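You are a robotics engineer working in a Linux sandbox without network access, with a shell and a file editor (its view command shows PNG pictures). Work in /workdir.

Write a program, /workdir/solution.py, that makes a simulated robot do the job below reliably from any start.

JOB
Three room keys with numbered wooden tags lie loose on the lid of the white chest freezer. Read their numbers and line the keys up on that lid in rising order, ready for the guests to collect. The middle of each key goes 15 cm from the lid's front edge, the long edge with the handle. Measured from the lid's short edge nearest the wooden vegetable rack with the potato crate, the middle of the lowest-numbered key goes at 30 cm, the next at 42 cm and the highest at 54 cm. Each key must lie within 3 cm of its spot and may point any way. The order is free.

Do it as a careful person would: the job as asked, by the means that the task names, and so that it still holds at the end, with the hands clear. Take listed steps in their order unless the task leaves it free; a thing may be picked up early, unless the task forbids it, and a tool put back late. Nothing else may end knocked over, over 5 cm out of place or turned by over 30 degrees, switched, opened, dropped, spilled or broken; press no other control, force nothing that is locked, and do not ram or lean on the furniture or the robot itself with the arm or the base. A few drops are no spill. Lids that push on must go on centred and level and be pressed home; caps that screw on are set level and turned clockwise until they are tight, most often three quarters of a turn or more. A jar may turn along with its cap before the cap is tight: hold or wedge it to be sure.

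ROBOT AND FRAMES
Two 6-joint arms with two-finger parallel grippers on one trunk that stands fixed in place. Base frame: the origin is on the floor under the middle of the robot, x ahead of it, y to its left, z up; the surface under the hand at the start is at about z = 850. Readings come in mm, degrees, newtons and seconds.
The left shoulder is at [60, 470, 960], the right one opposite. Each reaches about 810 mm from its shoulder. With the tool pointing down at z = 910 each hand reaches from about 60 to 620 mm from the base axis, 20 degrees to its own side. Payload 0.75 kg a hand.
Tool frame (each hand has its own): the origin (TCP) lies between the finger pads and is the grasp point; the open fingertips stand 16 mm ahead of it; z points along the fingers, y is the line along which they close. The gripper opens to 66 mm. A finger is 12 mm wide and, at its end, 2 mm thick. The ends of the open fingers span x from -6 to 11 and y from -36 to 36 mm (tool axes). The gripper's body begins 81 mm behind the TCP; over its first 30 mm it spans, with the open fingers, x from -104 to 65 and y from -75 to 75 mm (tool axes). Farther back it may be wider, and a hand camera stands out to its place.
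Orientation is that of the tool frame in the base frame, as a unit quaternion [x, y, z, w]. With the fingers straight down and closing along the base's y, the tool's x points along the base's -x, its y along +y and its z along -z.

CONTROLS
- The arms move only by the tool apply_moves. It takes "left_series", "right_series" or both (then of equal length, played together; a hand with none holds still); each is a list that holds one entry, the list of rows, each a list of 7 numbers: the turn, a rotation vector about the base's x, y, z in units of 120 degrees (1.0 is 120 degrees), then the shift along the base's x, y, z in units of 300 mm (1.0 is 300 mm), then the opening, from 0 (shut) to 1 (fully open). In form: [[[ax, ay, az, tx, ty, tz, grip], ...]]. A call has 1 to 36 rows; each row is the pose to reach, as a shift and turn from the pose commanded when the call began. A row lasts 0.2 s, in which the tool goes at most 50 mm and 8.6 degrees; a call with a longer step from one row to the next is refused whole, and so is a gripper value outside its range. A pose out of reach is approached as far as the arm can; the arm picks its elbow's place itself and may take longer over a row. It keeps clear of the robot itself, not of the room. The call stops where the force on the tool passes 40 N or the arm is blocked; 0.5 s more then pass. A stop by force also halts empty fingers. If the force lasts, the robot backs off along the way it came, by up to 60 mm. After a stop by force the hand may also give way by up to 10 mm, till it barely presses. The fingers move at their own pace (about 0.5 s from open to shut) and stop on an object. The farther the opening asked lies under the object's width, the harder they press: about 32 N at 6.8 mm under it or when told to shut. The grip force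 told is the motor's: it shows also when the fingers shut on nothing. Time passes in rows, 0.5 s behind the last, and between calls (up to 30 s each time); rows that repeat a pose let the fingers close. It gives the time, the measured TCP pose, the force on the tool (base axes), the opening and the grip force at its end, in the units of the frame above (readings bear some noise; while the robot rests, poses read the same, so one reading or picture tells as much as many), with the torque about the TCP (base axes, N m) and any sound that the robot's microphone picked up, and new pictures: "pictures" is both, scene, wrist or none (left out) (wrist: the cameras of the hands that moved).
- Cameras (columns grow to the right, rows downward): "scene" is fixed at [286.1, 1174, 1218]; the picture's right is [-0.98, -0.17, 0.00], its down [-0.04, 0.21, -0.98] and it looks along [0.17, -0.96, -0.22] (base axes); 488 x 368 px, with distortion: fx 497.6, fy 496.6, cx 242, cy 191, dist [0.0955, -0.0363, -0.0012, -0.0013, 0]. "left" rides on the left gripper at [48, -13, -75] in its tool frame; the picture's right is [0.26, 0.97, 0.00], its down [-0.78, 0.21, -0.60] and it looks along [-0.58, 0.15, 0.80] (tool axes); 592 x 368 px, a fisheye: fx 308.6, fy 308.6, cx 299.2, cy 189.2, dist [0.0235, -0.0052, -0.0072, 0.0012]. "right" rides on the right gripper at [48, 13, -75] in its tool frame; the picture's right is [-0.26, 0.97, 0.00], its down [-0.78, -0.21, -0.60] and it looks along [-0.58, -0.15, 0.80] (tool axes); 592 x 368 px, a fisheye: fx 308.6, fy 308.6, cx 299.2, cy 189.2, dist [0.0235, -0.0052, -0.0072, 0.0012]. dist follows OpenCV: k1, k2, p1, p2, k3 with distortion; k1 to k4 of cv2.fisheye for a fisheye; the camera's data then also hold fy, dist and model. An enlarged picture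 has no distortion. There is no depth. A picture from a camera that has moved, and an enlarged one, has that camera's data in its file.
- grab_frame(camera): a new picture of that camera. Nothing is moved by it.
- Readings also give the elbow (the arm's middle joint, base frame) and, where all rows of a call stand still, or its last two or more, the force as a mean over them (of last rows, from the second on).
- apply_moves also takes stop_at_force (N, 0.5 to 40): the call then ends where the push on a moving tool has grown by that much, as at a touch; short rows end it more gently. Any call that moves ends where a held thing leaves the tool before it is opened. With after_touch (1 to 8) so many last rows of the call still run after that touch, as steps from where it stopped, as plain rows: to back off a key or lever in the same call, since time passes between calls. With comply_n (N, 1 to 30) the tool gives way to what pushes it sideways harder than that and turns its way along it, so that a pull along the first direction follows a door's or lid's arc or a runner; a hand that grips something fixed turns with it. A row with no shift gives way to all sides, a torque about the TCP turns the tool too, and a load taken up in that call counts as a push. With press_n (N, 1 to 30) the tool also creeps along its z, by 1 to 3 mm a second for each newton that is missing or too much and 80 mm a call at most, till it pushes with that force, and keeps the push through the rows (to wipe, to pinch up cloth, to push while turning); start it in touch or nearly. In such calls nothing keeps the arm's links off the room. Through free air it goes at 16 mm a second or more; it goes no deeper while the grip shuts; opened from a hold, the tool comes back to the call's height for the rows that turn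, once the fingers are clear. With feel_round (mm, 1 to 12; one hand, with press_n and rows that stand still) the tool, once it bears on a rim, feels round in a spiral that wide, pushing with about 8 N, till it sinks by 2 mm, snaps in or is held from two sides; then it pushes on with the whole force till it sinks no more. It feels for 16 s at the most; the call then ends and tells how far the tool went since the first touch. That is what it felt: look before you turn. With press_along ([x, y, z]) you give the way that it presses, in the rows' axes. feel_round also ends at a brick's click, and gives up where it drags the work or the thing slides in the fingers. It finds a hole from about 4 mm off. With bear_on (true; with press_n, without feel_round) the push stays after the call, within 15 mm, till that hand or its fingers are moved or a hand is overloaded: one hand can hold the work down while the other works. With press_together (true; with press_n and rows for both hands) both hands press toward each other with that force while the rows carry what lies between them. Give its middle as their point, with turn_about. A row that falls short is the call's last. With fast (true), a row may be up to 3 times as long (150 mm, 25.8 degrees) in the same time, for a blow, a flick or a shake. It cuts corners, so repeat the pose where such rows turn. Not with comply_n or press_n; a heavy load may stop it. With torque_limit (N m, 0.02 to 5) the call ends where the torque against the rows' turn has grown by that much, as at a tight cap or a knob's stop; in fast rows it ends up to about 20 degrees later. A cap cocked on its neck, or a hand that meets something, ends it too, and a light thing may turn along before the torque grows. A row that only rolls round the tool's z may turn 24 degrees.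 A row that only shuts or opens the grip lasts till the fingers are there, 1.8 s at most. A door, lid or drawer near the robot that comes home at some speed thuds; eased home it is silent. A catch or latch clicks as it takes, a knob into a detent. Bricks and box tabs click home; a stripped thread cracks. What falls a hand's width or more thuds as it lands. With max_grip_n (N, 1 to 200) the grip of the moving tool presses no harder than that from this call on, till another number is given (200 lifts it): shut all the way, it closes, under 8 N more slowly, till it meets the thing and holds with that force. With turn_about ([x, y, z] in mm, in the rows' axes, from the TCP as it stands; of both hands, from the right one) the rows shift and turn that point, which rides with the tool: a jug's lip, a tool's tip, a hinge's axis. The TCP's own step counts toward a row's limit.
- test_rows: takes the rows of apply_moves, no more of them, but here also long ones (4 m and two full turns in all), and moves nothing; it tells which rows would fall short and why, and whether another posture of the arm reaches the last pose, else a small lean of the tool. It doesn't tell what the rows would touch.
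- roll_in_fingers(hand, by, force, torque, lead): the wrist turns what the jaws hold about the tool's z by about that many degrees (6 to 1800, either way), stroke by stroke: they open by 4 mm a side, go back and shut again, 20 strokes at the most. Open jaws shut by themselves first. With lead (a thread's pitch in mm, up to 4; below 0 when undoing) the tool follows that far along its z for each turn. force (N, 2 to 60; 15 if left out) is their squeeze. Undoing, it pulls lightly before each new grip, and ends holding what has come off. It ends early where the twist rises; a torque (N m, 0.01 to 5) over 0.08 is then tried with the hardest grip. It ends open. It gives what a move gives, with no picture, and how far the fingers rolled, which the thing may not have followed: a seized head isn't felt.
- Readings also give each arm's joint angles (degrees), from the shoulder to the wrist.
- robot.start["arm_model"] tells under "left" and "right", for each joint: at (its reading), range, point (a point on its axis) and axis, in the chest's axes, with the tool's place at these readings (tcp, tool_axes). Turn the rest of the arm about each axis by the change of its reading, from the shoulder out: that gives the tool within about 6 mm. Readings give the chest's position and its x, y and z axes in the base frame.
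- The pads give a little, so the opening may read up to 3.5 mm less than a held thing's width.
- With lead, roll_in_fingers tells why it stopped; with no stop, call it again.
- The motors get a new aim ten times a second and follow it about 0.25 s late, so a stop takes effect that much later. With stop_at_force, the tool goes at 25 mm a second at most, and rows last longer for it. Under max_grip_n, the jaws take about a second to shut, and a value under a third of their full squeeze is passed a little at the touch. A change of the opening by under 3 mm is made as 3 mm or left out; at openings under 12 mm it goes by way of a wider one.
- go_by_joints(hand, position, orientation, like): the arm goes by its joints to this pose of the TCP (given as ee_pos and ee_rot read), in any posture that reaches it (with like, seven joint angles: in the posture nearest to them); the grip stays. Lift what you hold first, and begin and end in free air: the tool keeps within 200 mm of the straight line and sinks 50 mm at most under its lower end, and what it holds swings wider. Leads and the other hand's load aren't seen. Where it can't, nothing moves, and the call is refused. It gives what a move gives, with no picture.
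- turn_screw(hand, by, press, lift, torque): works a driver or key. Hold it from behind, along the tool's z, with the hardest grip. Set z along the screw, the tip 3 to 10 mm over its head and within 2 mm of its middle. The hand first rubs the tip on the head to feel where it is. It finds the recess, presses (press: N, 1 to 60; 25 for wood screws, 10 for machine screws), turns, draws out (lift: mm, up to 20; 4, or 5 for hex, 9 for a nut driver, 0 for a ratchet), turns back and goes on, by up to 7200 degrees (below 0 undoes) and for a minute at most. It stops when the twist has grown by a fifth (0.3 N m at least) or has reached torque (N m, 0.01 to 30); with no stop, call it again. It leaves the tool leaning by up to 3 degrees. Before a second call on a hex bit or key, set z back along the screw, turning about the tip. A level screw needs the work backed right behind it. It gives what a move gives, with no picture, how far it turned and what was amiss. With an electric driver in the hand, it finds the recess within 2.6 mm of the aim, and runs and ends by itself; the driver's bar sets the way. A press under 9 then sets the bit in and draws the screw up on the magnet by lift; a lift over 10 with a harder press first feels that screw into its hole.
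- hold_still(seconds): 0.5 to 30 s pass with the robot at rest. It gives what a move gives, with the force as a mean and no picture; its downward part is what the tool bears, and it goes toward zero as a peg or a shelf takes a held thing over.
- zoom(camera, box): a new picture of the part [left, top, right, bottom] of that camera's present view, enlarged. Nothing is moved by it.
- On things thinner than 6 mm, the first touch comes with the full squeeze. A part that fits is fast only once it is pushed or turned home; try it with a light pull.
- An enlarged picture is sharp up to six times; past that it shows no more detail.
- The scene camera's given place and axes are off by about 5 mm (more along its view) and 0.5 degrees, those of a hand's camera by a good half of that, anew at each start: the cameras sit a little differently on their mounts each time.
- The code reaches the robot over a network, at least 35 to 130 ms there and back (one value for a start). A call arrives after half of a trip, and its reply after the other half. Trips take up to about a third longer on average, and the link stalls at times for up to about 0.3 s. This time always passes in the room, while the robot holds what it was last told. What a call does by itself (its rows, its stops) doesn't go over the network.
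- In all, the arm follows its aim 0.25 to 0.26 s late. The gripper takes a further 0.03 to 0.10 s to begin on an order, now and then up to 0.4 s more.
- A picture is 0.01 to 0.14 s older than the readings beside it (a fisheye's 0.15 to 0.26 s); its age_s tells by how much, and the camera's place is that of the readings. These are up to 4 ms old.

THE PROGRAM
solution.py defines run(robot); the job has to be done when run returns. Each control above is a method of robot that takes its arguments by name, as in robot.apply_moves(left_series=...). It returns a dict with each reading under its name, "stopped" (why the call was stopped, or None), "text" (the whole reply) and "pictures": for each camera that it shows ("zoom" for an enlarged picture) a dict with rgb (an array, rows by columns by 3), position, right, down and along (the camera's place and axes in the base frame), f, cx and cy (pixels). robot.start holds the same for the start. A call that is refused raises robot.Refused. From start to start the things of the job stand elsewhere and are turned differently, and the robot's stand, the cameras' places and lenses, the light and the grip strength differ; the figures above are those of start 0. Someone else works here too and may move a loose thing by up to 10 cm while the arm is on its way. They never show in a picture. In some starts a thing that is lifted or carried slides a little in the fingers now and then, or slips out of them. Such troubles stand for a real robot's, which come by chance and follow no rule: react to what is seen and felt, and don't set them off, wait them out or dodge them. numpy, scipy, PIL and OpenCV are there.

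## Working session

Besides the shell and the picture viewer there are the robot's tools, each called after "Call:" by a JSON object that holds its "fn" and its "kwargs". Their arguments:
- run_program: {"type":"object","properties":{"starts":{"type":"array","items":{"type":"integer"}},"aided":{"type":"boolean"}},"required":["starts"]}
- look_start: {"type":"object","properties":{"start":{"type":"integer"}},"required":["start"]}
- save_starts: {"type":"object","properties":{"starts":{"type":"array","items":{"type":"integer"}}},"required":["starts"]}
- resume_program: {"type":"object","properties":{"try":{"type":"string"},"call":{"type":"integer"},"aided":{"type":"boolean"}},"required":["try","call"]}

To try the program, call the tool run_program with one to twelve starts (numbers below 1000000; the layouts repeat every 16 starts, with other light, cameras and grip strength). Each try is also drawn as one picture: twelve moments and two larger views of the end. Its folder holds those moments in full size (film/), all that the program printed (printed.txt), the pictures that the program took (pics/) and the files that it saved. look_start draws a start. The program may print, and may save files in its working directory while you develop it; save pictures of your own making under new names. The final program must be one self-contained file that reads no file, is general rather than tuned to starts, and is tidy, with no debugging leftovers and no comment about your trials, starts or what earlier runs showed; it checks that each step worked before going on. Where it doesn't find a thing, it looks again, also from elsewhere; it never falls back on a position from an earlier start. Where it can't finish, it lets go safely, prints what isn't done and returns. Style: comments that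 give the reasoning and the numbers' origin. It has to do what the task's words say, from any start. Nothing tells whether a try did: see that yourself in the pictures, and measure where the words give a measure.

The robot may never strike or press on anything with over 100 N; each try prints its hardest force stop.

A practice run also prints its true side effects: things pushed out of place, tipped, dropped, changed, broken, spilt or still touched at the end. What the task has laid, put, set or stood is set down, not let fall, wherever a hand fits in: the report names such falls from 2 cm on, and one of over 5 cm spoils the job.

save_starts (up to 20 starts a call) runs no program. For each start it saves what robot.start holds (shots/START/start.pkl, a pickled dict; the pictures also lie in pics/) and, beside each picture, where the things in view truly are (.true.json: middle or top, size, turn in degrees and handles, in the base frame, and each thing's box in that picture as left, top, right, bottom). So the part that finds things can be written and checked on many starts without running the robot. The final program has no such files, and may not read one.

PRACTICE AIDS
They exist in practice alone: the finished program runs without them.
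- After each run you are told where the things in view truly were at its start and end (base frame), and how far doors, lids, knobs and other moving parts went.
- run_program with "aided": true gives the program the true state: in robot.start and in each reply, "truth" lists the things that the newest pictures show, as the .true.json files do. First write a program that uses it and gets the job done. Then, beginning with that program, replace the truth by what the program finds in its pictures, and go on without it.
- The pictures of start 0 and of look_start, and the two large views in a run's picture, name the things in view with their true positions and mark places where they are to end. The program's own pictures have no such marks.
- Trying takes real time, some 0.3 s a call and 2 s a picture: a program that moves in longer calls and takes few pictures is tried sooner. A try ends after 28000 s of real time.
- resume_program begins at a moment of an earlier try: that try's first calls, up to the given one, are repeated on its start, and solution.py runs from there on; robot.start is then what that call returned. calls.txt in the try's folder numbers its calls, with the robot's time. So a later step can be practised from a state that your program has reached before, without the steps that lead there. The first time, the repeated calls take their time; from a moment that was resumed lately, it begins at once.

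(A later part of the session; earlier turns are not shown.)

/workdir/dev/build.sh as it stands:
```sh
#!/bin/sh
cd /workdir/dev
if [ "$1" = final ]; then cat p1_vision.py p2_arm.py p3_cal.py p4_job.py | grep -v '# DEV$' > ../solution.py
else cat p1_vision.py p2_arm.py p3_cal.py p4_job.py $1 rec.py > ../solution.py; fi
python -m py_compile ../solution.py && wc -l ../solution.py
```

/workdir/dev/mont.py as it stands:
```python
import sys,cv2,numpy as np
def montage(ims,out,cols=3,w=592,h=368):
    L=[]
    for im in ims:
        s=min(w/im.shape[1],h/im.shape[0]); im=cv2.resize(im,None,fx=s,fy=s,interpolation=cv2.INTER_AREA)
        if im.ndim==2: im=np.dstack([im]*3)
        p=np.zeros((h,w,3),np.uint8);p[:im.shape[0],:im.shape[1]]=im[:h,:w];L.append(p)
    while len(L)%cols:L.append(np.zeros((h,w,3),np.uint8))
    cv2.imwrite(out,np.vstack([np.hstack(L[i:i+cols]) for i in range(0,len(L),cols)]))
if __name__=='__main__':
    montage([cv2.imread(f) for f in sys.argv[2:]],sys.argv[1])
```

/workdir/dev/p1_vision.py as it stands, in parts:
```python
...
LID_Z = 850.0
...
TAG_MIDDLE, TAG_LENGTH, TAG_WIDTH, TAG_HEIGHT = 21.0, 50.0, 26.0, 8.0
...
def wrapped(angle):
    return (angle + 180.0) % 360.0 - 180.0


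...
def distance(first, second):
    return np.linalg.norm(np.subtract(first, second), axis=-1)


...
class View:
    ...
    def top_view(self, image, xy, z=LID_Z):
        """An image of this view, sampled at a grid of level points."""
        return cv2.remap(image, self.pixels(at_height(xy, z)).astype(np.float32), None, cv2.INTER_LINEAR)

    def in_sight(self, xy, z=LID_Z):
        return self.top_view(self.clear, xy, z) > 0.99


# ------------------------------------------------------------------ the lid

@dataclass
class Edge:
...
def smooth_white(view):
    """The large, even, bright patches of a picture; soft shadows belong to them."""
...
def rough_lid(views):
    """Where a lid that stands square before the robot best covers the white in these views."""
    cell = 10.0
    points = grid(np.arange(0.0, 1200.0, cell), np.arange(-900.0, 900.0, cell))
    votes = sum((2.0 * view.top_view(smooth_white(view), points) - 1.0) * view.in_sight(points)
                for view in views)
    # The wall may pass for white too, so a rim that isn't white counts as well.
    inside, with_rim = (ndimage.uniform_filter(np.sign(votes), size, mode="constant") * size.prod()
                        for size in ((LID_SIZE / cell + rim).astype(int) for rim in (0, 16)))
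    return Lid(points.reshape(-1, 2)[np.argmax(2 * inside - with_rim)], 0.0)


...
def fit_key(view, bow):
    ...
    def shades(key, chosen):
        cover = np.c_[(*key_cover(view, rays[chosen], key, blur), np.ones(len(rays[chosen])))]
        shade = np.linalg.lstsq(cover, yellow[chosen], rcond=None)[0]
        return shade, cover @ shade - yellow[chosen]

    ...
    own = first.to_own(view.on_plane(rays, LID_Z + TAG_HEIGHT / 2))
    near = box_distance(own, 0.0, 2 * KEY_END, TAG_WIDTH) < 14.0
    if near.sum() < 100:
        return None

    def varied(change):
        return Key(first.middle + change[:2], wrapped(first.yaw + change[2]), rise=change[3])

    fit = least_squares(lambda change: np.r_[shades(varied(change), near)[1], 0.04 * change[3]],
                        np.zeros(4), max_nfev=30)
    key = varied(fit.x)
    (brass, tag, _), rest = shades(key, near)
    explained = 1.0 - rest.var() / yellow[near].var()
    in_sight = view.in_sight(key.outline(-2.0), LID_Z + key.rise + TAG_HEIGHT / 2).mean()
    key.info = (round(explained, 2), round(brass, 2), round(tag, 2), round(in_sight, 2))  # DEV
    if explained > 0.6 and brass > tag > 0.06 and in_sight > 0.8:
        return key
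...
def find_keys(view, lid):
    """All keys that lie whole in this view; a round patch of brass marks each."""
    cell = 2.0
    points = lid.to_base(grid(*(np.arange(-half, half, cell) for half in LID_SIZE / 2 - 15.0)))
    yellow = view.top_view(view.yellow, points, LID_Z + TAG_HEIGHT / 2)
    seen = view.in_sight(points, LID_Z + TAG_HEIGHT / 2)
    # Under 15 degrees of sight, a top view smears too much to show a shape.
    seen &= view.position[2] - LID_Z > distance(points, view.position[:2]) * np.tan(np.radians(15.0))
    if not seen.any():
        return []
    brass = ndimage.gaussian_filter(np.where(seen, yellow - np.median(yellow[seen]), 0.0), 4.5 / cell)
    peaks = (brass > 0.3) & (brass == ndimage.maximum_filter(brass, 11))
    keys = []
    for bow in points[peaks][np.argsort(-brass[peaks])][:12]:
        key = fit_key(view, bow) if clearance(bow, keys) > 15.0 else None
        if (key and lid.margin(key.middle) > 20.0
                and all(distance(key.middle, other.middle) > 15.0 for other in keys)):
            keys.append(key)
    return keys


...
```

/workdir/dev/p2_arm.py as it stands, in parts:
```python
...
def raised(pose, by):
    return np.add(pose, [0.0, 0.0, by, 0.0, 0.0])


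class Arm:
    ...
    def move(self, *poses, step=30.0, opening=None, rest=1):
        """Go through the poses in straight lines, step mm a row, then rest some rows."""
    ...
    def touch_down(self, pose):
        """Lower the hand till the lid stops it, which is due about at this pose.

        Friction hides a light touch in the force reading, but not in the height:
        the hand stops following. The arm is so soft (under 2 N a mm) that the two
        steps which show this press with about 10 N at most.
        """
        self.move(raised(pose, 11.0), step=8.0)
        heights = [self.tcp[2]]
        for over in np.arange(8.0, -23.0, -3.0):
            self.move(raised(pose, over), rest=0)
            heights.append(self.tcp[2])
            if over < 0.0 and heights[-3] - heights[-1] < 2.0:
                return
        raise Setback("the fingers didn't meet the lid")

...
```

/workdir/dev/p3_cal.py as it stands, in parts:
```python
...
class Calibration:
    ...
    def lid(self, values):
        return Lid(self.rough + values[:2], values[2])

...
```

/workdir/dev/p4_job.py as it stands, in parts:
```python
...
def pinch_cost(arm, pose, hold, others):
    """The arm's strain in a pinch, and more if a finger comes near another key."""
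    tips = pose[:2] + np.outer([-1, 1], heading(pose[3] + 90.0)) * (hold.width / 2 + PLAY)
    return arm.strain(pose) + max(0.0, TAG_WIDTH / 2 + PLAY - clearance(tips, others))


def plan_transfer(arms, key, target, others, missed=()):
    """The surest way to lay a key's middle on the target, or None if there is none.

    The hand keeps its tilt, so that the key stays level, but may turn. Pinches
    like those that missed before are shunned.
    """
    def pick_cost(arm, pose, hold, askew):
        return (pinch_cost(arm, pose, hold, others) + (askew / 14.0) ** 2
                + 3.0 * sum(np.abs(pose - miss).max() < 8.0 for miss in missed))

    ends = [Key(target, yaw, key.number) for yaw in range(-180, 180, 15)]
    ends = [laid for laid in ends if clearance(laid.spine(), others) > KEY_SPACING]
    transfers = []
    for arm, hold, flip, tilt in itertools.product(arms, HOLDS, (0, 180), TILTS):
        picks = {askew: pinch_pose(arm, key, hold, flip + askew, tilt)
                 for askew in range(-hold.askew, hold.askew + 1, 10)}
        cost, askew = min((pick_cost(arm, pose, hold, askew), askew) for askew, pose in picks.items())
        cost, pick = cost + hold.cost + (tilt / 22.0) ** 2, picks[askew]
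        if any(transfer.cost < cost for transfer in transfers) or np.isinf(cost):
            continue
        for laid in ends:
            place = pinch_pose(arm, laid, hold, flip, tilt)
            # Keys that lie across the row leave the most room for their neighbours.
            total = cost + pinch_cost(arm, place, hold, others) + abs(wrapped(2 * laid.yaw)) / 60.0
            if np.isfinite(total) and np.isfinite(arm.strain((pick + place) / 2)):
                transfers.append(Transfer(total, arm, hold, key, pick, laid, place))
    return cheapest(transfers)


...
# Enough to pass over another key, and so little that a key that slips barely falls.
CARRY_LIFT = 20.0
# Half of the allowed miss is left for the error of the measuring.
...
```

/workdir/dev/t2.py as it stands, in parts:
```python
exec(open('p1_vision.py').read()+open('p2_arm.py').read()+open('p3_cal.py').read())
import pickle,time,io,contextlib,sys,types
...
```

View /workdir/runs/007_start0/film.png

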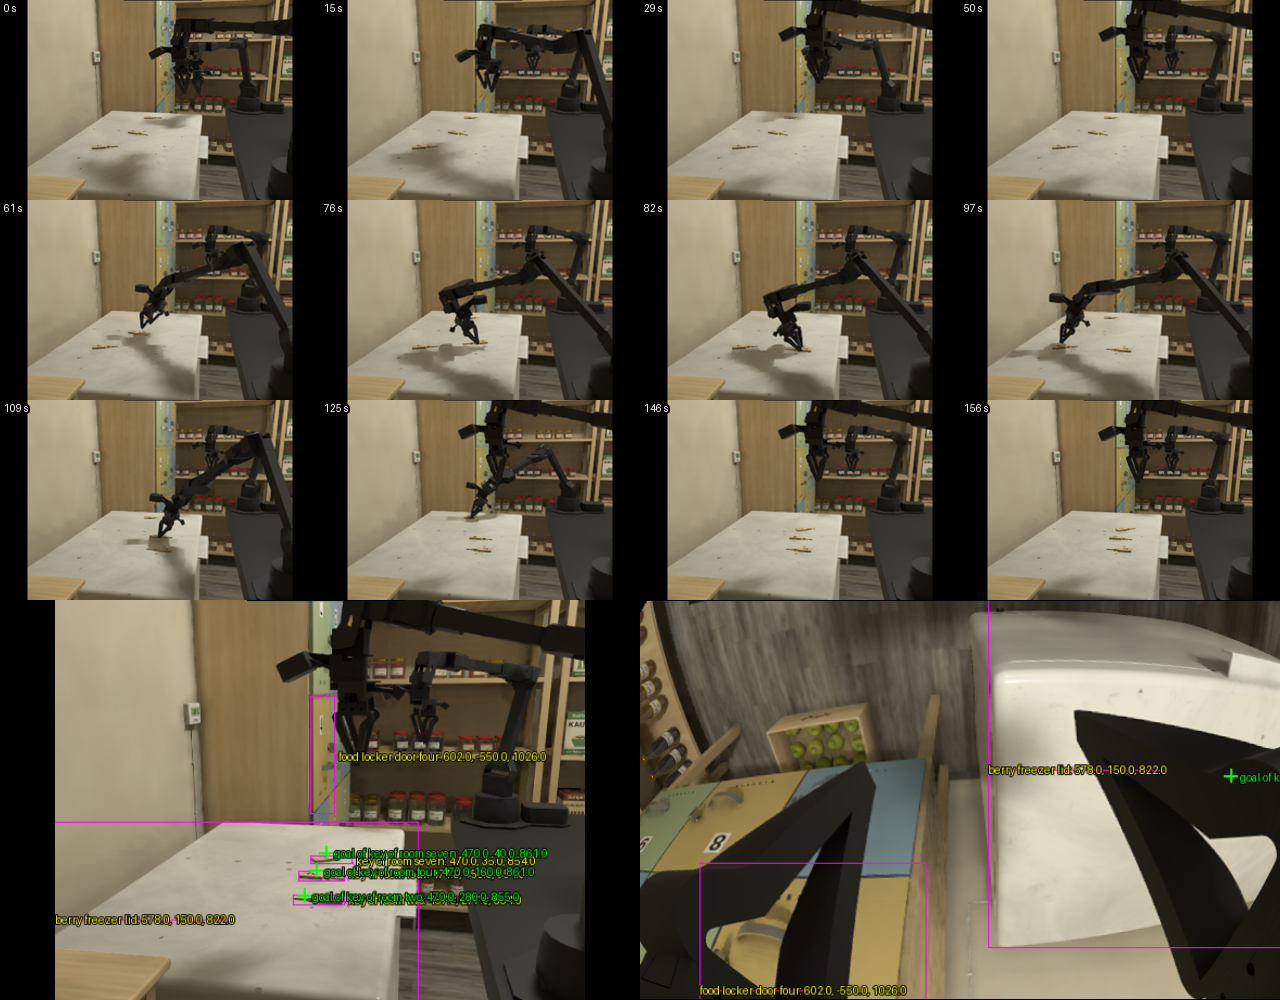

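```bash
cd /workdir/runs/007_start0 && ls; cut -c1-220 trace.txt
```

```text
calls.txt
film
film.png
log.pkl
pics
printed.txt
solution.py
trace.txt
   r 2.5 [ 280. -300. 1090.   10.    0.] err [-0.4 -0.1 11.4 -0.   1.2] z 1101.4 lag [1.6 0. ] F [11.4, 10.0, 6.2] gap 65.9  
   l 4.4 [ 430.  250. 1100.  -15.    0.] err [ 2.6 -2.   1.8  0.1  0.4] z 1101.8 lag [-0.7  1.2] F [-17.9, 9.6, -12.5] gap 65.9  
   l 7.6 [ 440.  400. 1150.  -70.    0.] err [ 3.8 -1.2  5.1  0.1  1.1] z 1155.1 lag [1.6 1.2] F [-0.7, 0.3, -8.9] gap 65.9  
   l 9.5 [ 480.  400. 1150.  -90.    0.] err [ 2.7 -1.2  1.5  0.2  0.7] z 1151.5 lag [-0.7  1.2] F [-6.1, 0.5, -1.5] gap 65.9  
   l 15.3 [ 440.  200. 1070.   30.    0.] err [ 2.1 -0.7  0.5 -0.3  0.4] z 1070.5 lag [-0.7  1.2] F [-17.6, 13.2, -8.7] gap 65.9  
   l 18.2 [ 420.  250. 1120.   75.    0.] err [ 1.5 -1.6  1.7 -0.3  1. ] z 1121.7 lag [1.6 0. ] F [12.9, -9.2, 4.7] gap 65.9  
  rough [590. 230.]
  cal left [2, 3, 3, 3, 2] 1.1 Lid(middle=array([584.5, 148.7]), yaw=0.5298371516605341) [ 1.5 -0.1 -0.1 -4.  -1.   0.1 -0.1 -0.2 -0.  -1.4  0.6  0.1]
   l 23.4 [ 380.  400. 1130.    0.    0.] err [-0.8 -0.8  4.  -0.   0.6] z 1134.0 lag [1.6 0. ] F [15.8, -5.0, 10.5] gap 65.9  
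   r 25.8 [ 420. -150. 1060.    0.    0.] err [2.3 0.4 4.5 0.1 0.6] z 1064.5 lag [-0.7  1.2] F [-19.9, -17.5, -12.9] gap 65.9  
   r 29.2 [ 440. -200. 1070.   60.    0.] err [ 1.3  1.6  2.8 -0.1  0.1] z 1072.8 lag [1.6 0. ] F [22.3, 16.7, 11.1] gap 65.9  
   r 31.4 [ 440. -200. 1070.   90.    0.] err [-0.6 -0.7  5.  -0.3  0.2] z 1075.0 lag [1.6 0. ] F [-8.9, -6.3, -10.9] gap 65.9  
   r 33.6 [ 400. -200. 1110.  120.    0.] err [ 3.5  0.7  0.3 -0.6  0.7] z 1110.3 lag [1.6 0.1] F [-0.4, -0.9, -9.6] gap 65.9  
   r 40.3 [ 400. -100. 1040.  -75.    0.] err [  2.4 -20.8  19.8  45.1   0.8] z 1059.8 lag [-0.7  1.2] F [-17.7, -19.9, -11.6] gap 65.9  
   r 43.1 [ 400. -100. 1040.  -75.    0.] err [2.3 0.8 3.5 0.1 1.4] z 1043.5 lag [-0.7  1.2] F [-17.6, -19.7, -10.1] gap 65.9  
  cal right [2, 4, 4, 3, 2] 1.4 Lid(middle=array([581.5, 149. ]), yaw=-0.4647445096186619) [-2.1  0.1 -0.8  4.6  1.5 -2.2  0.2 -0.   0.   0.  -1.8 -1. ]
   r 50.1 [ 280. -300. 1090.   10.    0.] err [ 1.1  1.8 10.9  0.1  1.1] z 1100.9 lag [1.6 0. ] F [9.8, 9.2, 6.0] gap 65.9  
   l 52.3 [ 430.  250. 1100.  -15.    0.] err [ 2.3 -0.4  0.5 -0.1  0.4] z 1100.5 lag [-0.7  1.2] F [-16.7, 11.7, -12.0] gap 65.9  
   digit 4 0.92 0.72
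  examine Key(middle=array([662.6, 278.8]), yaw=19.342552539882917, number=None, rise=-1.504588105924396) (0.93, 0.63, 0.26, 1.0) -> Key(middle=array([657.3, 279.6]), yaw=19.63088210676804, number=4, rise=5.8518628367813
   digit 2 0.96 0.68
  examine Key(middle=array([579.8, 107.8]), yaw=-14.965524531640483, number=None, rise=-1.1163785088789338) (0.92, 0.64, 0.26, 0.83) -> Key(middle=array([577.8, 111.4]), yaw=-15.04988553364987, number=2, rise=4.239996512
   l 56.1 [ 440.  400. 1150.  -70.    0.] err [ 1.7 -1.1  5.4 -0.2  1.1] z 1155.4 lag [1.6 1.2] F [2.6, -1.5, -5.4] gap 65.9  
   digit 7 0.96 0.65
  examine Key(middle=array([ 569.4, -155.2]), yaw=5.141537284775126, number=None, rise=-6.490412064782783) (0.85, 0.49, 0.26, 1.0) -> Key(middle=array([ 567.9, -143.7]), yaw=6.460042334927834, number=7, rise=1.2551290273
> survey [(4, [657.0, 280.0], 20, 225), (2, [578.0, 111.0], -15, 196), (7, [568.0, -144.0], 6, 204)] lid [582. 149.]
   l 60.9 [546. 120. 907. -15.  30.] err [-3.2  1.9 -4.5 -0.2 -0.7] z 902.8 lag [-0.7  0. ] F [3.6, -2.6, 5.6] gap 65.9  
   digit 2 0.95 0.69
  examine Key(middle=array([577.6, 111.8]), yaw=-14.995729794549788, number=None, rise=0.3550395444296211) (0.89, 0.61, 0.23, 1.0) -> Key(middle=array([577.9, 111.9]), yaw=-14.857443062685377, number=2, rise=1.7338518237
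> key 2 left hold 15.0 cost 1.9 askew 0 [588. 109. 867. -15.  30.] [ 460.  275.  867. -180.   30.]
   l 62.7 [588. 109. 897. -15.  30.] err [-2.1 -0.1 -3.3 -0.4  0.3] z 894.1 lag [-0.7  1.2] F [-19.8, 16.2, -1.1] gap 51.8  
   l 64.0 [588. 109. 878. -15.  30.] err [-2.9  1.4 -6.1 -0.3 -0.4] z 872.2 lag [-0.7  0. ] F [5.1, -2.4, 6.3] gap 51.8  
   l 64.8 [588. 109. 875. -15.  30.] err [-2.7  1.2 -6.9 -0.3 -0.5] z 868.5 lag [-0.7  0. ] F [3.2, -3.7, 6.4] gap 51.8  
   l 65.6 [588. 109. 872. -15.  30.] err [-2.6  1.3 -5.  -0.3 -0.2] z 867.4 lag [-0.7  0. ] F [10.7, -10.4, 11.4] gap 52.2  
   l 66.4 [588. 109. 869. -15.  30.] err [-2.5  1.2 -2.  -0.3 -0. ] z 867.3 lag [-0.7  0. ] F [9.5, -9.6, 12.1] gap 52.2  
   l 67.1 [588. 109. 866. -15.  30.] err [-2.2  1.   1.  -0.5  0.1] z 867.4 lag [-0.7  0. ] F [8.6, -8.2, 14.9] gap 52.6  
   l 68.3 [588. 109. 866. -15.  30.] err [-0.3  2.2  1.  -0.6  0.5] z 867.4 lag [-0.7  0. ] F [-7.8, 6.2, 8.8] gap 24.8  
   l 69.4 [588. 109. 887. -15.  30.] err [ 0.1  1.  -8.7 -0.4 -0.2] z 878.7 lag [1.6 1.2] F [1.3, -1.8, -8.3] gap 24.8  
   l 76.0 [ 460.  275.  887. -180.   30.] err [ 16.1 -19.7  -1.2  19.5   1.5] z 886.2 lag [1.6 0. ] F [-23.7, 9.5, -0.5] gap 24.8  
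   l 77.6 [ 460.  275.  887. -180.   30.] err [-0.7  0.7 -4.3  0.2  1.9] z 883.0 lag [1.6 0. ] F [22.8, -9.3, -4.3] gap 24.8  
   l 78.7 [ 460.  275.  878. -180.   30.] err [-2.5  1.2 -3.2 -0.2  2.2] z 875.2 lag [-0.7  0. ] F [-1.5, 1.7, 4.3] gap 24.8  
   l 79.5 [ 460.  275.  875. -180.   30.] err [-2.3  0.9 -1.2 -0.2  2.1] z 874.2 lag [-0.7  0. ] F [4.5, -1.0, 5.3] gap 24.8  
   l 80.2 [ 460.  275.  872. -180.   30.] err [-1.9  0.9 -1.6 -0.2  2.1] z 870.8 lag [-0.7  0. ] F [5.0, -1.8, 5.6] gap 24.8  
   l 81.0 [ 460.  275.  869. -180.   30.] err [-2.2  1.  -0.1 -0.2  2.1] z 869.3 lag [-0.7  0. ] F [5.6, -3.6, 7.9] gap 24.8  
   l 81.7 [ 460.  275.  866. -180.   30.] err [-2.2  1.   2.  -0.1  2. ] z 868.4 lag [-0.7  0. ] F [9.0, -3.4, 12.4] gap 24.8  
   l 82.5 [ 460.  275.  863. -180.   30.] err [-2.1  1.1  4.9 -0.1  1.9] z 868.2 lag [-0.7  0. ] F [17.3, -5.9, 17.7] gap 24.8  
   l 83.7 [ 460.  275.  863. -180.   30.] err [-1.   7.8  5.1 -0.7  2. ] z 868.4 lag [-0.7  0. ] F [6.1, 3.3, 15.7] gap 49.7  
   l 85.2 [ 460.  275.  908. -180.   30.] err [ 1.7 -0.3 -3.7 -0.7  1.4] z 904.6 lag [1.6 1.2] F [-1.4, 1.5, -9.3] gap 50.8  
   l 92.0 [625. 277. 907.  10.  30.] err [-44.3   0.   48.5 -50.8  -0.2] z 955.8 lag [-0.7  0. ] F [15.0, -4.1, -1.0] gap 65.9  
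   l 95.3 [625. 277. 907.  10.  30.] err [-4.   2.3 -6.2  0.1 -0.4] z 901.2 lag [-0.7  0. ] F [4.0, -1.1, 6.0] gap 65.9  
   digit 4 0.91 0.73
  examine Key(middle=array([658.4, 281.3]), yaw=19.9667938539194, number=None, rise=2.077042510133989) (0.9, 0.63, 0.26, 1.0) -> Key(middle=array([658. , 281.5]), yaw=20.063438471089967, number=4, rise=2.5167523534552165
> key 4 left hold 15.0 cost 2.4 askew -10 [668. 286. 867.  10.  30.] [480. 155. 867.   0.  30.]
   l 97.4 [668. 286. 897.  10.  30.] err [-1.3 -1.4 -4.2 -0.6  0.2] z 893.2 lag [-0.7  1.2] F [-25.0, 11.0, -0.4] gap 51.8  
   l 98.8 [668. 286. 878.  10.  30.] err [-4.5  0.5 -7.3 -0.4 -0.6] z 871.1 lag [-0.7  0. ] F [-1.0, 0.3, 4.8] gap 51.8  
   l 99.6 [668. 286. 875.  10.  30.] err [-4.1  0.7 -5.8 -0.2 -0.5] z 869.5 lag [-0.7  0. ] F [3.5, -1.7, 5.0] gap 51.8  
   l 100.3 [668. 286. 872.  10.  30.] err [-3.8  0.6 -3.9 -0.1 -0.3] z 868.4 lag [-0.7  0. ] F [-4.1, 1.7, 7.7] gap 51.8  
   l 101.1 [668. 286. 869.  10.  30.] err [-3.1  0.2 -0.8 -0.1 -0.1] z 868.5 lag [-0.7  0. ] F [-3.4, 0.6, 9.2] gap 51.8  
   l 101.8 [668. 286. 866.  10.  30.] err [-2.2  0.1  2.3 -0.3  0.2] z 868.7 lag [-0.7  0. ] F [2.8, -3.1, 12.2] gap 51.8  
   l 103.5 [668. 286. 866.  10.  30.] err [-0.8  2.8  2.  -0.5  0.5] z 868.3 lag [-0.7  0. ] F [-10.9, 5.4, 10.0] gap 25.2  
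   l 104.6 [668. 286. 887.  10.  30.] err [-0.8  0.6 -9.7 -0.5 -0.1] z 877.6 lag [1.6 1.2] F [-0.9, 0.6, -9.3] gap 25.2  
   l 108.0 [480. 155. 887.   0.  30.] err [-0.3  1.1 -3.4 -0.2 -0. ] z 884.0 lag [1.6 0. ] F [12.9, -12.1, -6.0] gap 25.2  
   l 109.1 [480. 155. 878.   0.  30.] err [-2.2  2.7 -3.8 -0.3  0. ] z 874.5 lag [-0.7  0. ] F [2.6, -1.8, 5.5] gap 25.2  
   l 109.9 [480. 155. 875.   0.  30.] err [-2.4  2.9 -3.8 -0.3  0. ] z 871.5 lag [-0.7  0. ] F [1.7, -2.8, 6.2] gap 25.2  
   l 110.7 [480. 155. 872.   0.  30.] err [-2.1  3.1 -3.1 -0.2  0. ] z 869.2 lag [-0.7  0. ] F [1.7, -2.5, 5.0] gap 25.2  
   l 111.4 [480. 155. 869.   0.  30.] err [-2.2  3.1 -2.  -0.3  0.2] z 867.3 lag [-0.7  0. ] F [3.5, -4.3, 6.7] gap 25.2  
   l 112.2 [480. 155. 866.   0.  30.] err [-1.3  2.6  1.3 -0.3  0.5] z 867.6 lag [-0.7  0. ] F [1.7, -2.3, 10.6] gap 25.2  
   l 113.3 [480. 155. 866.   0.  30.] err [-3.3 -1.3  1.2 -1.1  0.4] z 867.6 lag [-0.7  0. ] F [-4.5, 3.1, 6.1] gap 50.8  
   l 114.9 [480. 155. 911.   0.  30.] err [-0.  -1.9 -1.3 -0.5  0.6] z 910.1 lag [1.6 1.2] F [-1.1, 1.2, -8.8] gap 51.1  
   l 118.5 [ 380.  400. 1130.    0.    0.] err [ 1.8 -1.2  8.8 -0.4  1.3] z 1138.8 lag [1.6 1.2] F [1.6, -1.6, -6.2] gap 65.9  
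   r 122.1 [ 529. -148.  907.    6.   35.] err [-0.8 -1.5  1.3  0.1 -0.2] z 908.4 lag [-0.7  0. ] F [2.9, 1.3, 6.9] gap 65.9  
   digit 7 0.97 0.62
  examine Key(middle=array([ 566. , -144.9]), yaw=8.59787795421687, number=None, rise=3.2493661782314835) (0.92, 0.63, 0.25, 1.0) -> Key(middle=array([ 565.4, -144.7]), yaw=8.772847172396723, number=7, rise=3.76714280584
> key 7 right hold 15.0 cost 3.8 askew 0 [ 575. -143.  867.    9.   35.] [477.  40. 867.  30.  35.]
   r 124.0 [ 575. -143.  897.    9.   35.] err [0.7 0.8 1.7 0.2 0.5] z 898.9 lag [-0.7  1.2] F [-16.5, -13.3, -0.5] gap 51.8  
   r 125.3 [ 575. -143.  878.    9.   35.] err [-2.2 -2.3 -0.5 -0.  -0.2] z 877.6 lag [-0.7  0. ] F [3.9, 2.7, 5.0] gap 51.8  
   r 126.1 [ 575. -143.  875.    9.   35.] err [-1.5 -1.1 -0.   0.4 -0.1] z 875.1 lag [-0.7  0. ] F [2.2, 3.4, 5.7] gap 51.8  
   r 126.9 [ 575. -143.  872.    9.   35.] err [-1.6 -1.5 -0.3  0.4 -0.1] z 871.8 lag [-0.7  0. ] F [3.1, 4.5, 6.5] gap 51.8  
   r 127.6 [ 575. -143.  869.    9.   35.] err [-1.1 -1.2  1.4  0.5  0. ] z 870.5 lag [-0.7  0. ] F [4.0, 4.2, 7.8] gap 51.8  
   r 128.4 [ 575. -143.  866.    9.   35.] err [-0.6 -1.   4.3  0.4  0.3] z 870.4 lag [-0.7  0. ] F [0.6, 1.3, 9.7] gap 51.8  
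   r 130.0 [ 575. -143.  866.    9.   35.] err [ 1.6 -5.1  4.2  0.2  0.1] z 870.3 lag [-0.7  0. ] F [-7.5, -8.0, 8.6] gap 24.8  
   r 131.2 [ 575. -143.  887.    9.   35.] err [ 2.9 -1.5 -2.5  0.3 -0.2] z 884.6 lag [1.6 1.2] F [-0.8, -2.3, -8.9] gap 24.8  
   r 134.3 [477.  40. 887.  30.  35.] err [ 2.1 -1.1 -2.   0.   0.3] z 885.1 lag [-0.7  1.2] F [-14.2, -23.8, -0.8] gap 24.8  
   r 135.5 [477.  40. 878.  30.  35.] err [-0.2 -2.6 -4.1  0.3 -0.3] z 874.0 lag [-0.7  0. ] F [4.6, 5.6, 5.7] gap 24.8  
   r 136.3 [477.  40. 875.  30.  35.] err [-0.2 -2.9 -3.2  0.3 -0.3] z 871.9 lag [-0.7  0. ] F [3.6, 5.7, 6.1] gap 24.8  
   r 137.0 [477.  40. 872.  30.  35.] err [-0.1 -3.  -1.9  0.2 -0.1] z 870.2 lag [-0.7  0. ] F [4.7, 8.1, 7.5] gap 24.8  
   r 137.8 [477.  40. 869.  30.  35.] err [ 0.  -2.9  0.9  0.1  0. ] z 870.1 lag [-0.7  0. ] F [-6.8, -8.7, 7.3] gap 24.8  
   r 138.6 [477.  40. 866.  30.  35.] err [ 0.8 -2.2  3.9  0.2  0.3] z 870.1 lag [-0.7  0. ] F [-0.8, -2.2, 9.0] gap 24.8  
   r 139.8 [477.  40. 866.  30.  35.] err [-3.3  3.1  4.1  1.   0.7] z 870.2 lag [-0.7  0. ] F [-7.3, -7.4, 7.6] gap 50.4  
   r 141.3 [477.  40. 911.  30.  35.] err [ 1.6  1.4 -5.6  0.7 -0.3] z 905.5 lag [1.6 1.2] F [-1.2, -0.9, -9.0] gap 50.8  
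   r 145.5 [ 280. -300. 1090.   10.    0.] err [ 1.   0.1  9.6 -0.   1. ] z 1099.6 lag [1.6 0. ] F [9.0, 9.4, 5.1] gap 65.9  
   l 147.7 [ 430.  250. 1100.  -15.    0.] err [ 2.8 -1.3  0.4 -0.   0.4] z 1100.4 lag [-0.7  1.2] F [-17.0, 11.2, -12.7] gap 65.9  
   digit 2 0.96 0.68
  examine Key(middle=array([460. , 275.2]), yaw=178.6911150851455, number=None, rise=-5.283911507041891) (0.94, 0.63, 0.26, 1.0) -> Key(middle=array([460.5, 276.1]), yaw=178.87515836522476, number=2, rise=-2.489714035554
   digit 4 0.92 0.71
  examine Key(middle=array([474.7, 154.4]), yaw=-2.396761152371454, number=None, rise=-3.56858875357203) (0.94, 0.64, 0.26, 1.0) -> Key(middle=array([474.1, 157.2]), yaw=-2.3215223068935416, number=4, rise=2.628966122625
   l 151.8 [ 440.  400. 1150.  -70.    0.] err [ 2.2 -1.2  5.4 -0.3  0.8] z 1155.4 lag [1.6 1.2] F [1.4, -0.5, -9.1] gap 65.9  
   digit 7 0.97 0.65
  examine Key(middle=array([473.1,  22.6]), yaw=28.05164349908128, number=None, rise=-11.112896306082128) (0.89, 0.54, 0.26, 1.0) -> Key(middle=array([472.4,  35. ]), yaw=28.596145026045434, number=7, rise=0.954465256779
> survey [(2, [461.0, 276.0], 179, 10), (4, [474.0, 157.0], -2, 5), (7, [472.0, 35.0], 29, 4)] lid [582. 149.]
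   l 156.2 [ 380.  400. 1130.    0.    0.] err [-0.3  0.8  5.5 -0.8  0.4] z 1135.5 lag [1.6 0. ] F [16.5, -3.2, 10.9] gap 65.9  
Keys [2, 4, 7] lie on their spots.
cpu 9 calls 102
```

```bash
cd /workdir/dev && python - <<'EOF'
s=open('p1_vision.py').read()
s=s.replace('''    votes = sum((2.0 * view.top_view(smooth_white(view), points) - 1.0) * view.in_sight(points)
                for view in views)
''','''    # Only steep rays vote, since a few degrees of error carry a flat one far off.
    votes = sum((2.0 * view.top_view(smooth_white(view), points) - 1.0)
                * view.in_sight(points) * (view.steepness(points) > 33.0) for view in views)
''')
s=s.replace('''        return self.top_view(self.clear, xy, z) > 0.99
''','''        return self.top_view(self.clear, xy, z) > 0.99

    def steepness(self, xy):
        """At what angle the camera looks down on these points of the lid."""
        return np.degrees(np.arctan2(self.position[2] - LID_Z, distance(xy, self.position[:2])))
''')
s=s.replace('''    seen = view.in_sight(points, LID_Z + TAG_HEIGHT / 2)
    # Under 15 degrees of sight, a top view smears too much to show a shape.
    seen &= view.position[2] - LID_Z > distance(points, view.position[:2]) * np.tan(np.radians(15.0))
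''','''    # Under 15 degrees of sight, a top view smears too much to show a shape.
    seen = view.in_sight(points, LID_Z + TAG_HEIGHT / 2) & (view.steepness(points) > 15.0)
''')
s=s.replace('''    fit = least_squares(lambda change: np.r_[shades(varied(change), near)[1], 0.04 * change[3]],''','''    # Size tells height only from close by; from afar, the last term holds the key on the lid.
    fit = least_squares(lambda change: np.r_[shades(varied(change), near)[1], 0.2 * change[3]],''')
open('p1_vision.py','w').write(s)
s=open('p2_arm.py').read()
s=s.replace("self.move(raised(pose, 11.0), step=8.0)","self.move(raised(pose, 14.0), step=8.0)").replace("np.arange(8.0, -23.0, -3.0)","np.arange(11.0, -23.0, -3.0)")
open('p2_arm.py','w').write(s)
s=open('p4_job.py').read()
s=s.replace('''            total = cost + pinch_cost(arm, place, hold, others) + abs(wrapped(2 * laid.yaw)) / 60.0
''','''            total = (cost + pinch_cost(arm, place, hold, others) + abs(wrapped(2 * laid.yaw)) / 60.0
                     + ((place[3] - pick[3]) / 60.0) ** 2)
''').replace("CARRY_LIFT = 20.0","CARRY_LIFT = 24.0")
open('p4_job.py','w').write(s)
EOF
./build.sh; python t2.py | grep -E "==|rough|True|False"
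```

```text
1057 ../solution.py
== 10 [[578.0, 150.0, 822.0]]
  rough [570.  90.]
True True 3.8
== 3 [[578.0, 200.0, 822.0]]
  rough [590. 200.]
True True 3.4
== 15 [[628.0, 100.0, 822.0]]
  rough [630. 170.]
True True 4.3
== 4 [[578.0, 150.0, 822.0]]
  rough [550. 140.]
True True 4.1
== 7 [[578.0, 150.0, 822.0]]
  rough [570. 140.]
True True 4.3
== 0 [[578.0, 150.0, 822.0]]
  rough [590. 180.]
True True 3.6
```

Call:
{"fn": "run_program", "kwargs": {"starts": [1,2,3,4,5,6,7,8]}}

```text
start 1: the program ran to its end; ended at 147 s after 104 calls; force stops 0; side effects: none; picture: runs/008_start1/film.png
truly, at the start (base frame, mm): key of room two middle [619.0, 185.0, 854.0], turned 75.0 degrees; berry freezer lid middle [578.0, 150.0, 822.0], turned to -0.0 degrees (shut 0.0, open 80.0); key of room four middle [654.0, 255.0, 854.0], turned 110.0 degrees; key of room seven middle [518.0, -154.0, 854.0], turned 100.0 degrees
truly, at the end (base frame, mm): key of room two middle [463.0, 276.0, 854.0], turned 89.0 degrees; berry freezer lid middle [578.0, 150.0, 822.0], turned to -0.0 degrees (shut 0.0, open 80.0); key of room four middle [464.0, 157.0, 854.0], turned 88.0 degrees; key of room seven middle [471.0, 36.0, 854.0], turned 121.0 degrees; food locker door four middle [602.0, -550.0, 1026.0], turned to 0.0 degrees (shut 0.0, open 100.0)
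truly, parts that move: berry freezer lid turns from 0 (shut) to 80 (open) degrees: -0 at the start, -0 to -0 on the way, -0 at the end; food locker door four turns from 0 (shut) to 100 (open) degrees: 0 at the start, 0 to 0 on the way, 0 at the end; food locker door seven turns from 0 (shut) to 100 (open) degrees: 0 at the start, 0 to 0 on the way, 0 at the end
> survey [(4, [654.0, 257.0], 20, 214), (2, [619.0, 188.0], -15, 176), (7, [520.0, -151.0], 7, 194)] lid [579. 150.]
> key 7 right hold 15.0 cost 4.2 askew 0 [ 524. -152.  867.   10.   35.] [475.  40. 867.  30.  35.]
> key 2 left hold 15.0 cost 2.4 askew 0 [633. 186. 867. -14.  25.] [478. 275. 867.   0.  25.]
> key 4 left hold 15.0 cost 2.8 askew -10 [664. 264. 867.  11.  30.] [477. 155. 867.   0.  30.]
> survey [(2, [465.0, 277.0], 0, 3), (7, [473.0, 38.0], 29, 7), (4, [466.0, 159.0], -2, 3)] lid [579. 150.]
Keys [2, 4, 7] lie on their spots.
cpu 9 calls 105

start 2: the program ran to its end; ended at 150 s after 103 calls; force stops 0; side effects: none; picture: runs/008_start2/film.png
truly, at the start (base frame, mm): key of room two middle [562.0, 40.0, 854.0], turned 75.0 degrees; berry freezer lid middle [578.0, 150.0, 822.0], turned to -0.0 degrees (shut 0.0, open 80.0); key of room four middle [582.0, 297.0, 854.0], turned 110.0 degrees; key of room seven middle [434.0, -61.0, 854.0], turned 100.0 degrees; food locker turn catch four middle [593.0, -664.0, 1025.0], turned to 0.0 degrees (shut 0.0, open 90.0); food locker door four middle [602.0, -550.0, 1026.0], turned to -0.0 degrees (shut 0.0, open 100.0); food locker door five middle [602.0, -850.0, 1026.0], turned to 0.0 degrees (shut 0.0, open 100.0); food locker turn catch seven middle [593.0, -664.0, 675.0], turned to 0.0 degrees (shut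 0.0, open 90.0); food locker door one middle [602.0, -550.0, 1376.0], turned to 0.0 degrees (shut 0.0, open 100.0); food locker door seven middle [602.0, -550.0, 676.0], turned to 0.0 degrees (shut 0.0, open 100.0)
truly, at the end (base frame, mm): key of room two middle [472.0, 278.0, 854.0], turned 104.0 degrees; berry freezer lid middle [578.0, 150.0, 822.0], turned to -0.0 degrees (shut 0.0, open 80.0); key of room four middle [467.0, 157.0, 854.0], turned 91.0 degrees; key of room seven middle [466.0, 40.0, 854.0], turned -179.0 degrees; food locker door four middle [602.0, -550.0, 1026.0], turned to -0.0 degrees (shut 0.0, open 100.0)
truly, parts that move: berry freezer lid turns from 0 (shut) to 80 (open) degrees: -0 at the start, -0 to -0 on the way, -0 at the end; food locker turn catch four turns from 0 (shut) to 90 (open) degrees: 0 at the start, 0 to 0 on the way, 0 at the end; food locker door four turns from 0 (shut) to 100 (open) degrees: -0 at the start, -0 to -0 on the way, -0 at the end; food locker door five turns from 0 (shut) to 100 (open) degrees: 0 at the start, 0 to 0 on the way, 0 at the end; food locker turn catch seven turns from 0 (shut) to 90 (open) degrees: 0 at the start, 0 to 0 on the way, 0 at the end; food locker door one turns from 0 (shut) to 100 (open) degrees: 0 at the start, 0 to 0 on the way, 0 at the end; food locker door seven turns from 0 (shut) to 100 (open) degrees: 0 at the start, 0 to 0 on the way, 0 at the end
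> survey [(4, [585.0, 294.0], 20, 183), (7, [435.0, -62.0], 8, 100), (2, [563.0, 40.0], -17, 251)] lid [580. 147.]
> key 4 left hold 15.0 cost 0.3 askew 0 [597. 300. 867.  20.  10.] [482. 153. 867.   0.  10.]
> key 7 right hold 15.0 cost 8.8 askew 0 [438. -58. 867.   9.  40.] [467.  42. 867.  90.  40.]
> key 2 left hold 15.0 cost 4.3 askew 0 [569.  38. 867. -15.  40.] [479. 275. 867.  15.  40.]
> survey [(2, [476.0, 276.0], 14, 7), (4, [469.0, 155.0], 0, 2), (7, [468.0, 37.0], 90, 4)] lid [580. 147.]
Keys [2, 4, 7] lie on their spots.
cpu 9 calls 104

start 3: the program ran to its end; ended at 144 s after 103 calls; force stops 0; side effects: none; picture: runs/008_start3/film.png
truly, at the start (base frame, mm): key of room two middle [564.0, 97.0, 854.0], turned 75.0 degrees; berry freezer lid middle [578.0, 200.0, 822.0], turned to -0.0 degrees (shut 0.0, open 80.0); key of room four middle [537.0, 380.0, 854.0], turned 110.0 degrees; key of room seven middle [444.0, -17.0, 854.0], turned 100.0 degrees
truly, at the end (base frame, mm): key of room two middle [472.0, 328.0, 854.0], turned 89.0 degrees; berry freezer lid middle [578.0, 200.0, 822.0], turned to -0.0 degrees (shut 0.0, open 80.0); key of room four middle [469.0, 207.0, 854.0], turned 90.0 degrees; key of room seven middle [471.0, 84.0, 854.0], turned 60.0 degrees; food locker door four middle [602.0, -500.0, 1026.0], turned to 0.0 degrees (shut 0.0, open 100.0); food locker turn catch four middle [593.0, -614.0, 1025.0], turned to 0.0 degrees (shut 0.0, open 90.0)
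truly, parts that move: berry freezer lid turns from 0 (shut) to 80 (open) degrees: -0 at the start, -0 to -0 on the way, -0 at the end; food locker door four turns from 0 (shut) to 100 (open) degrees: 0 at the start, 0 to 0 on the way, 0 at the end; food locker turn catch four turns from 0 (shut) to 90 (open) degrees: 0 at the start, 0 to 0 on the way, 0 at the end; food locker door one turns from 0 (shut) to 100 (open) degrees: 0 at the start, 0 to 0 on the way, 0 at the end
> survey [(4, [538.0, 381.0], 20, 189), (7, [445.0, -14.0], 8, 102), (2, [565.0, 101.0], -16, 244)] lid [580. 200.]
> key 4 left hold 15.0 cost 0.3 askew 0 [547. 387. 867.  20.  10.] [481. 205. 867.   0.  10.]
> key 7 left hold 15.0 cost 5.2 askew -10 [452. -12. 867.  -0.  30.] [477.  80. 867. -30.  30.]
> key 2 left hold 15.0 cost 2.8 askew 0 [574.  98. 867. -15.  25.] [480. 325. 867.   0.  25.]
> survey [(2, [473.0, 329.0], 0, 6), (4, [470.0, 209.0], 0, 4), (7, [471.0, 87.0], -30, 4)] lid [580. 200.]
Keys [2, 4, 7] lie on their spots.
cpu 8 calls 104

start 4: the program ran to its end; ended at 184 s after 134 calls; force stops 0; side effects: none; picture: runs/008_start4/film.png
truly, at the start (base frame, mm): key of room two middle [525.0, 155.0, 854.0], turned 75.0 degrees; berry freezer lid middle [578.0, 150.0, 822.0], turned to -0.0 degrees (shut 0.0, open 80.0); key of room four middle [677.0, 164.0, 854.0], turned 110.0 degrees; key of room seven middle [664.0, -97.0, 854.0], turned 100.0 degrees
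truly, at the end (base frame, mm): key of room two middle [470.0, 275.0, 854.0], turned 92.0 degrees; berry freezer lid middle [578.0, 150.0, 822.0], turned to -0.0 degrees (shut 0.0, open 80.0); key of room four middle [469.0, 156.0, 854.0], turned 90.0 degrees; key of room seven middle [471.0, 37.0, 854.0], turned 106.0 degrees; food locker door four middle [602.0, -550.0, 1026.0], turned to 0.0 degrees (shut 0.0, open 100.0)
truly, parts that move: berry freezer lid turns from 0 (shut) to 80 (open) degrees: -0 at the start, -0 to -0 on the way, -0 at the end; food locker door four turns from 0 (shut) to 100 (open) degrees: 0 at the start, 0 to 0 on the way, 0 at the end
> survey [(2, [530.0, 158.0], -15, 133), (4, [681.0, 166.0], 19, 210), (7, [668.0, -94.0], 7, 238)] lid [583. 152.]
> key 2 left hold 15.0 cost 0.3 askew 0 [541. 155. 867. -15.  10.] [485. 278. 867.   0.  10.]
> key 4 left hold 15.0 cost 7.0 askew -20 [679. 170. 866.  -2.  45.] [479. 158. 866.  -0.  45.]
> key 7 right hold 15.0 cost 8.5 askew 10 [671. -99. 866.  19.  50.] [478.  40. 866.  15.  50.]
> survey [(2, [476.0, 278.0], 2, 4), (7, [476.0, 40.0], 14, 6), (4, [491.0, 160.0], -2, 21)] lid [583. 152.]
> key 4 left hold 15.0 cost 0.2 askew 0 [503. 160. 867.  -2.  10.] [484. 158. 867.  -0.  10.]
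> survey [(2, [476.0, 278.0], 2, 4), (7, [476.0, 40.0], 14, 6), (4, [474.0, 159.0], -1, 3)] lid [583. 152.]
Keys [2, 4, 7] lie on their spots.
cpu 11 calls 135

start 5: the program ran to its end; ended at 160 s after 105 calls; force stops 0; side effects: none; picture: runs/008_start5/film.png
truly, at the start (base frame, mm): key of room two middle [630.0, 57.0, 854.0], turned 75.0 degrees; berry freezer lid middle [578.0, 150.0, 822.0], turned to -0.0 degrees (shut 0.0, open 80.0); key of room four middle [561.0, 132.0, 854.0], turned 110.0 degrees; key of room seven middle [571.0, -71.0, 854.0], turned 100.0 degrees
truly, at the end (base frame, mm): key of room two middle [476.0, 281.0, 854.0], turned 106.0 degrees; berry freezer lid middle [578.0, 150.0, 822.0], turned to -0.0 degrees (shut 0.0, open 80.0); key of room four middle [468.0, 158.0, 854.0], turned 91.0 degrees; key of room seven middle [474.0, 35.0, 854.0], turned 107.0 degrees; food locker door four middle [602.0, -551.0, 1026.0], turned to 0.0 degrees (shut 0.0, open 100.0)
truly, parts that move: berry freezer lid turns from 0 (shut) to 80 (open) degrees: -0 at the start, -0 to -0 on the way, -0 at the end; food locker door four turns from 0 (shut) to 100 (open) degrees: 0 at the start, 0 to 0 on the way, 0 at the end
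> survey [(4, [562.0, 131.0], 17, 97), (2, [629.0, 57.0], -17, 270), (7, [570.0, -72.0], 6, 149)] lid [581. 148.]
> key 4 left hold 15.0 cost 2.3 askew -10 [574. 136. 867.   9.  25.] [480. 155. 867.   0.  25.]
> key 7 right hold 15.0 cost 4.2 askew 0 [574. -69. 867.   9.  40.] [475.  38. 867.  15.  40.]
> key 2 left hold 15.0 cost 7.8 askew 0 [637.  58. 866. -15.  50.] [479. 277. 866.  15.  50.]
> survey [(2, [481.0, 281.0], 15, 11), (4, [471.0, 158.0], 0, 4), (7, [474.0, 36.0], 14, 8)] lid [581. 148.]
Keys [2, 4, 7] lie on their spots.
cpu 8 calls 106

start 6: the program ran to its end; ended at 168 s after 113 calls; force stops 0; side effects: none; picture: runs/008_start6/film.png
truly, at the start (base frame, mm): key of room two middle [653.0, 118.0, 854.0], turned 75.0 degrees; berry freezer lid middle [578.0, 100.0, 822.0], turned to -0.0 degrees (shut 0.0, open 80.0); key of room four middle [589.0, 212.0, 854.0], turned 110.0 degrees; key of room seven middle [658.0, -151.0, 854.0], turned 100.0 degrees
truly, at the end (base frame, mm): key of room two middle [477.0, 230.0, 854.0], turned 106.0 degrees; berry freezer lid middle [578.0, 100.0, 822.0], turned to -0.0 degrees (shut 0.0, open 80.0); key of room four middle [477.0, 107.0, 854.0], turned 89.0 degrees; key of room seven middle [479.0, -20.0, 854.0], turned 90.0 degrees; food locker door four middle [602.0, -600.0, 1026.0], turned to 0.0 degrees (shut 0.0, open 100.0)
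truly, parts that move: berry freezer lid turns from 0 (shut) to 80 (open) degrees: -0 at the start, -0 to -0 on the way, -0 at the end; food locker door four turns from 0 (shut) to 100 (open) degrees: 0 at the start, 0 to 0 on the way, 0 at the end
> survey [(4, [594.0, 210.0], 19, 162), (2, [655.0, 116.0], -16, 211), (7, [661.0, -153.0], 5, 234)] lid [584.  97.]
Looking again: key 4 is no longer where it was seen.
> survey [(4, [651.0, 163.0], 6, 189), (2, [655.0, 115.0], -16, 211), (7, [660.0, -152.0], 5, 233)] lid [584.  97.]
> key 7 right hold 15.0 cost 4.1 askew 0 [ 660. -149.  867.    9.   40.] [479. -16. 867.  -0.  40.]
> key 4 left hold 15.0 cost 7.6 askew -10 [656. 165. 867.  -4.  40.] [481. 104. 867.   0.  40.]
> key 2 left hold 15.0 cost 6.1 askew 0 [659. 113. 866. -16.  45.] [482. 226. 866.  15.  45.]
> survey [(2, [483.0, 229.0], 16, 11), (4, [482.0, 109.0], -3, 11), (7, [483.0, -18.0], -3, 13)] lid [584.  97.]
Keys [2, 4, 7] lie on their spots.
cpu 13 calls 114

start 7: the program ran to its end; ended at 147 s after 104 calls; force stops 0; side effects: none; picture: runs/008_start7/film.png
truly, at the start (base frame, mm): key of room two middle [432.0, 178.0, 854.0], turned 75.0 degrees; berry freezer lid middle [578.0, 150.0, 822.0], turned to -0.0 degrees (shut 0.0, open 80.0); key of room four middle [620.0, 175.0, 854.0], turned 110.0 degrees; key of room seven middle [624.0, -120.0, 854.0], turned 100.0 degrees
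truly, at the end (base frame, mm): key of room two middle [469.0, 275.0, 854.0], turned 90.0 degrees; berry freezer lid middle [578.0, 150.0, 822.0], turned to -0.0 degrees (shut 0.0, open 80.0); key of room four middle [474.0, 156.0, 854.0], turned 90.0 degrees; key of room seven middle [469.0, 33.0, 854.0], turned 107.0 degrees; food locker door four middle [602.0, -551.0, 1026.0], turned to 0.0 degrees (shut 0.0, open 100.0)
truly, parts that move: berry freezer lid turns from 0 (shut) to 80 (open) degrees: -0 at the start, -0 to -0 on the way, -0 at the end; food locker door four turns from 0 (shut) to 100 (open) degrees: 0 at the start, 0 to 0 on the way, 0 at the end
> survey [(4, [626.0, 175.0], 19, 153), (2, [439.0, 181.0], -15, 101), (7, [629.0, -121.0], 6, 221)] lid [586. 148.]
> key 2 left hold 15.0 cost 0.3 askew 0 [451. 178. 867. -16.  10.] [489. 275. 867.  -0.  10.]
> key 4 left hold 15.0 cost 3.3 askew -10 [633. 180. 867.   9.  35.] [484. 155. 867.   0.  35.]
> key 7 right hold 15.0 cost 4.8 askew 0 [ 636. -121.  866.    8.   45.] [480.  37. 866.  15.  45.]
> survey [(2, [478.0, 276.0], 0, 3), (4, [481.0, 157.0], -1, 7), (7, [476.0, 35.0], 14, 4)] lid [586. 148.]
Keys [2, 4, 7] lie on their spots.
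cpu 9 calls 105

start 8: the program ran to its end; ended at 169 s after 119 calls; force stops 0; side effects: none; picture: runs/008_start8/film.png
truly, at the start (base frame, mm): key of room two middle [595.0, 109.0, 854.0], turned 75.0 degrees; berry freezer lid middle [578.0, 200.0, 822.0], turned to -0.0 degrees (shut 0.0, open 80.0); key of room four middle [589.0, 322.0, 854.0], turned 110.0 degrees; key of room seven middle [586.0, -54.0, 854.0], turned 100.0 degrees
truly, at the end (base frame, mm): key of room two middle [474.0, 327.0, 854.0], turned 105.0 degrees; berry freezer lid middle [578.0, 200.0, 822.0], turned to -0.0 degrees (shut 0.0, open 80.0); key of room four middle [469.0, 207.0, 854.0], turned 90.0 degrees; key of room seven middle [478.0, 88.0, 854.0], turned 120.0 degrees; food locker door four middle [602.0, -501.0, 1026.0], turned to 0.0 degrees (shut 0.0, open 100.0)
truly, parts that move: berry freezer lid turns from 0 (shut) to 80 (open) degrees: -0 at the start, -0 to -0 on the way, -0 at the end; food locker door four turns from 0 (shut) to 100 (open) degrees: 0 at the start, 0 to 0 on the way, 0 at the end; food locker turn catch four turns from 0 (shut) to 90 (open) degrees: 0 at the start, 0 to 0 on the way, 0 at the end
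> survey [(4, [591.0, 324.0], 20, 170), (2, [597.0, 114.0], -16, 248), (7, [589.0, -50.0], 7, 182)] lid [581. 201.]
Looking again: key 4 is no longer where it was seen.
> survey [(4, [561.0, 260.0], 16, 107), (2, [598.0, 113.0], -16, 249), (7, [589.0, -51.0], 7, 183)] lid [581. 201.]
> key 4 left hold 15.0 cost 0.3 askew 0 [571. 263. 867.  16.  10.] [482. 206. 867.   0.  10.]
> key 7 right hold 15.0 cost 7.0 askew 0 [582. -50. 866.  10.  50.] [475.  90. 866.  30.  50.]
> key 2 left hold 15.0 cost 3.7 askew 0 [603. 110. 867. -15.  30.] [479. 329. 867.  15.  30.]
> survey [(2, [477.0, 329.0], 15, 9), (4, [472.0, 209.0], 0, 5), (7, [482.0, 91.0], 28, 14)] lid [581. 201.]
Keys [2, 4, 7] lie on their spots.
cpu 11 calls 120
```

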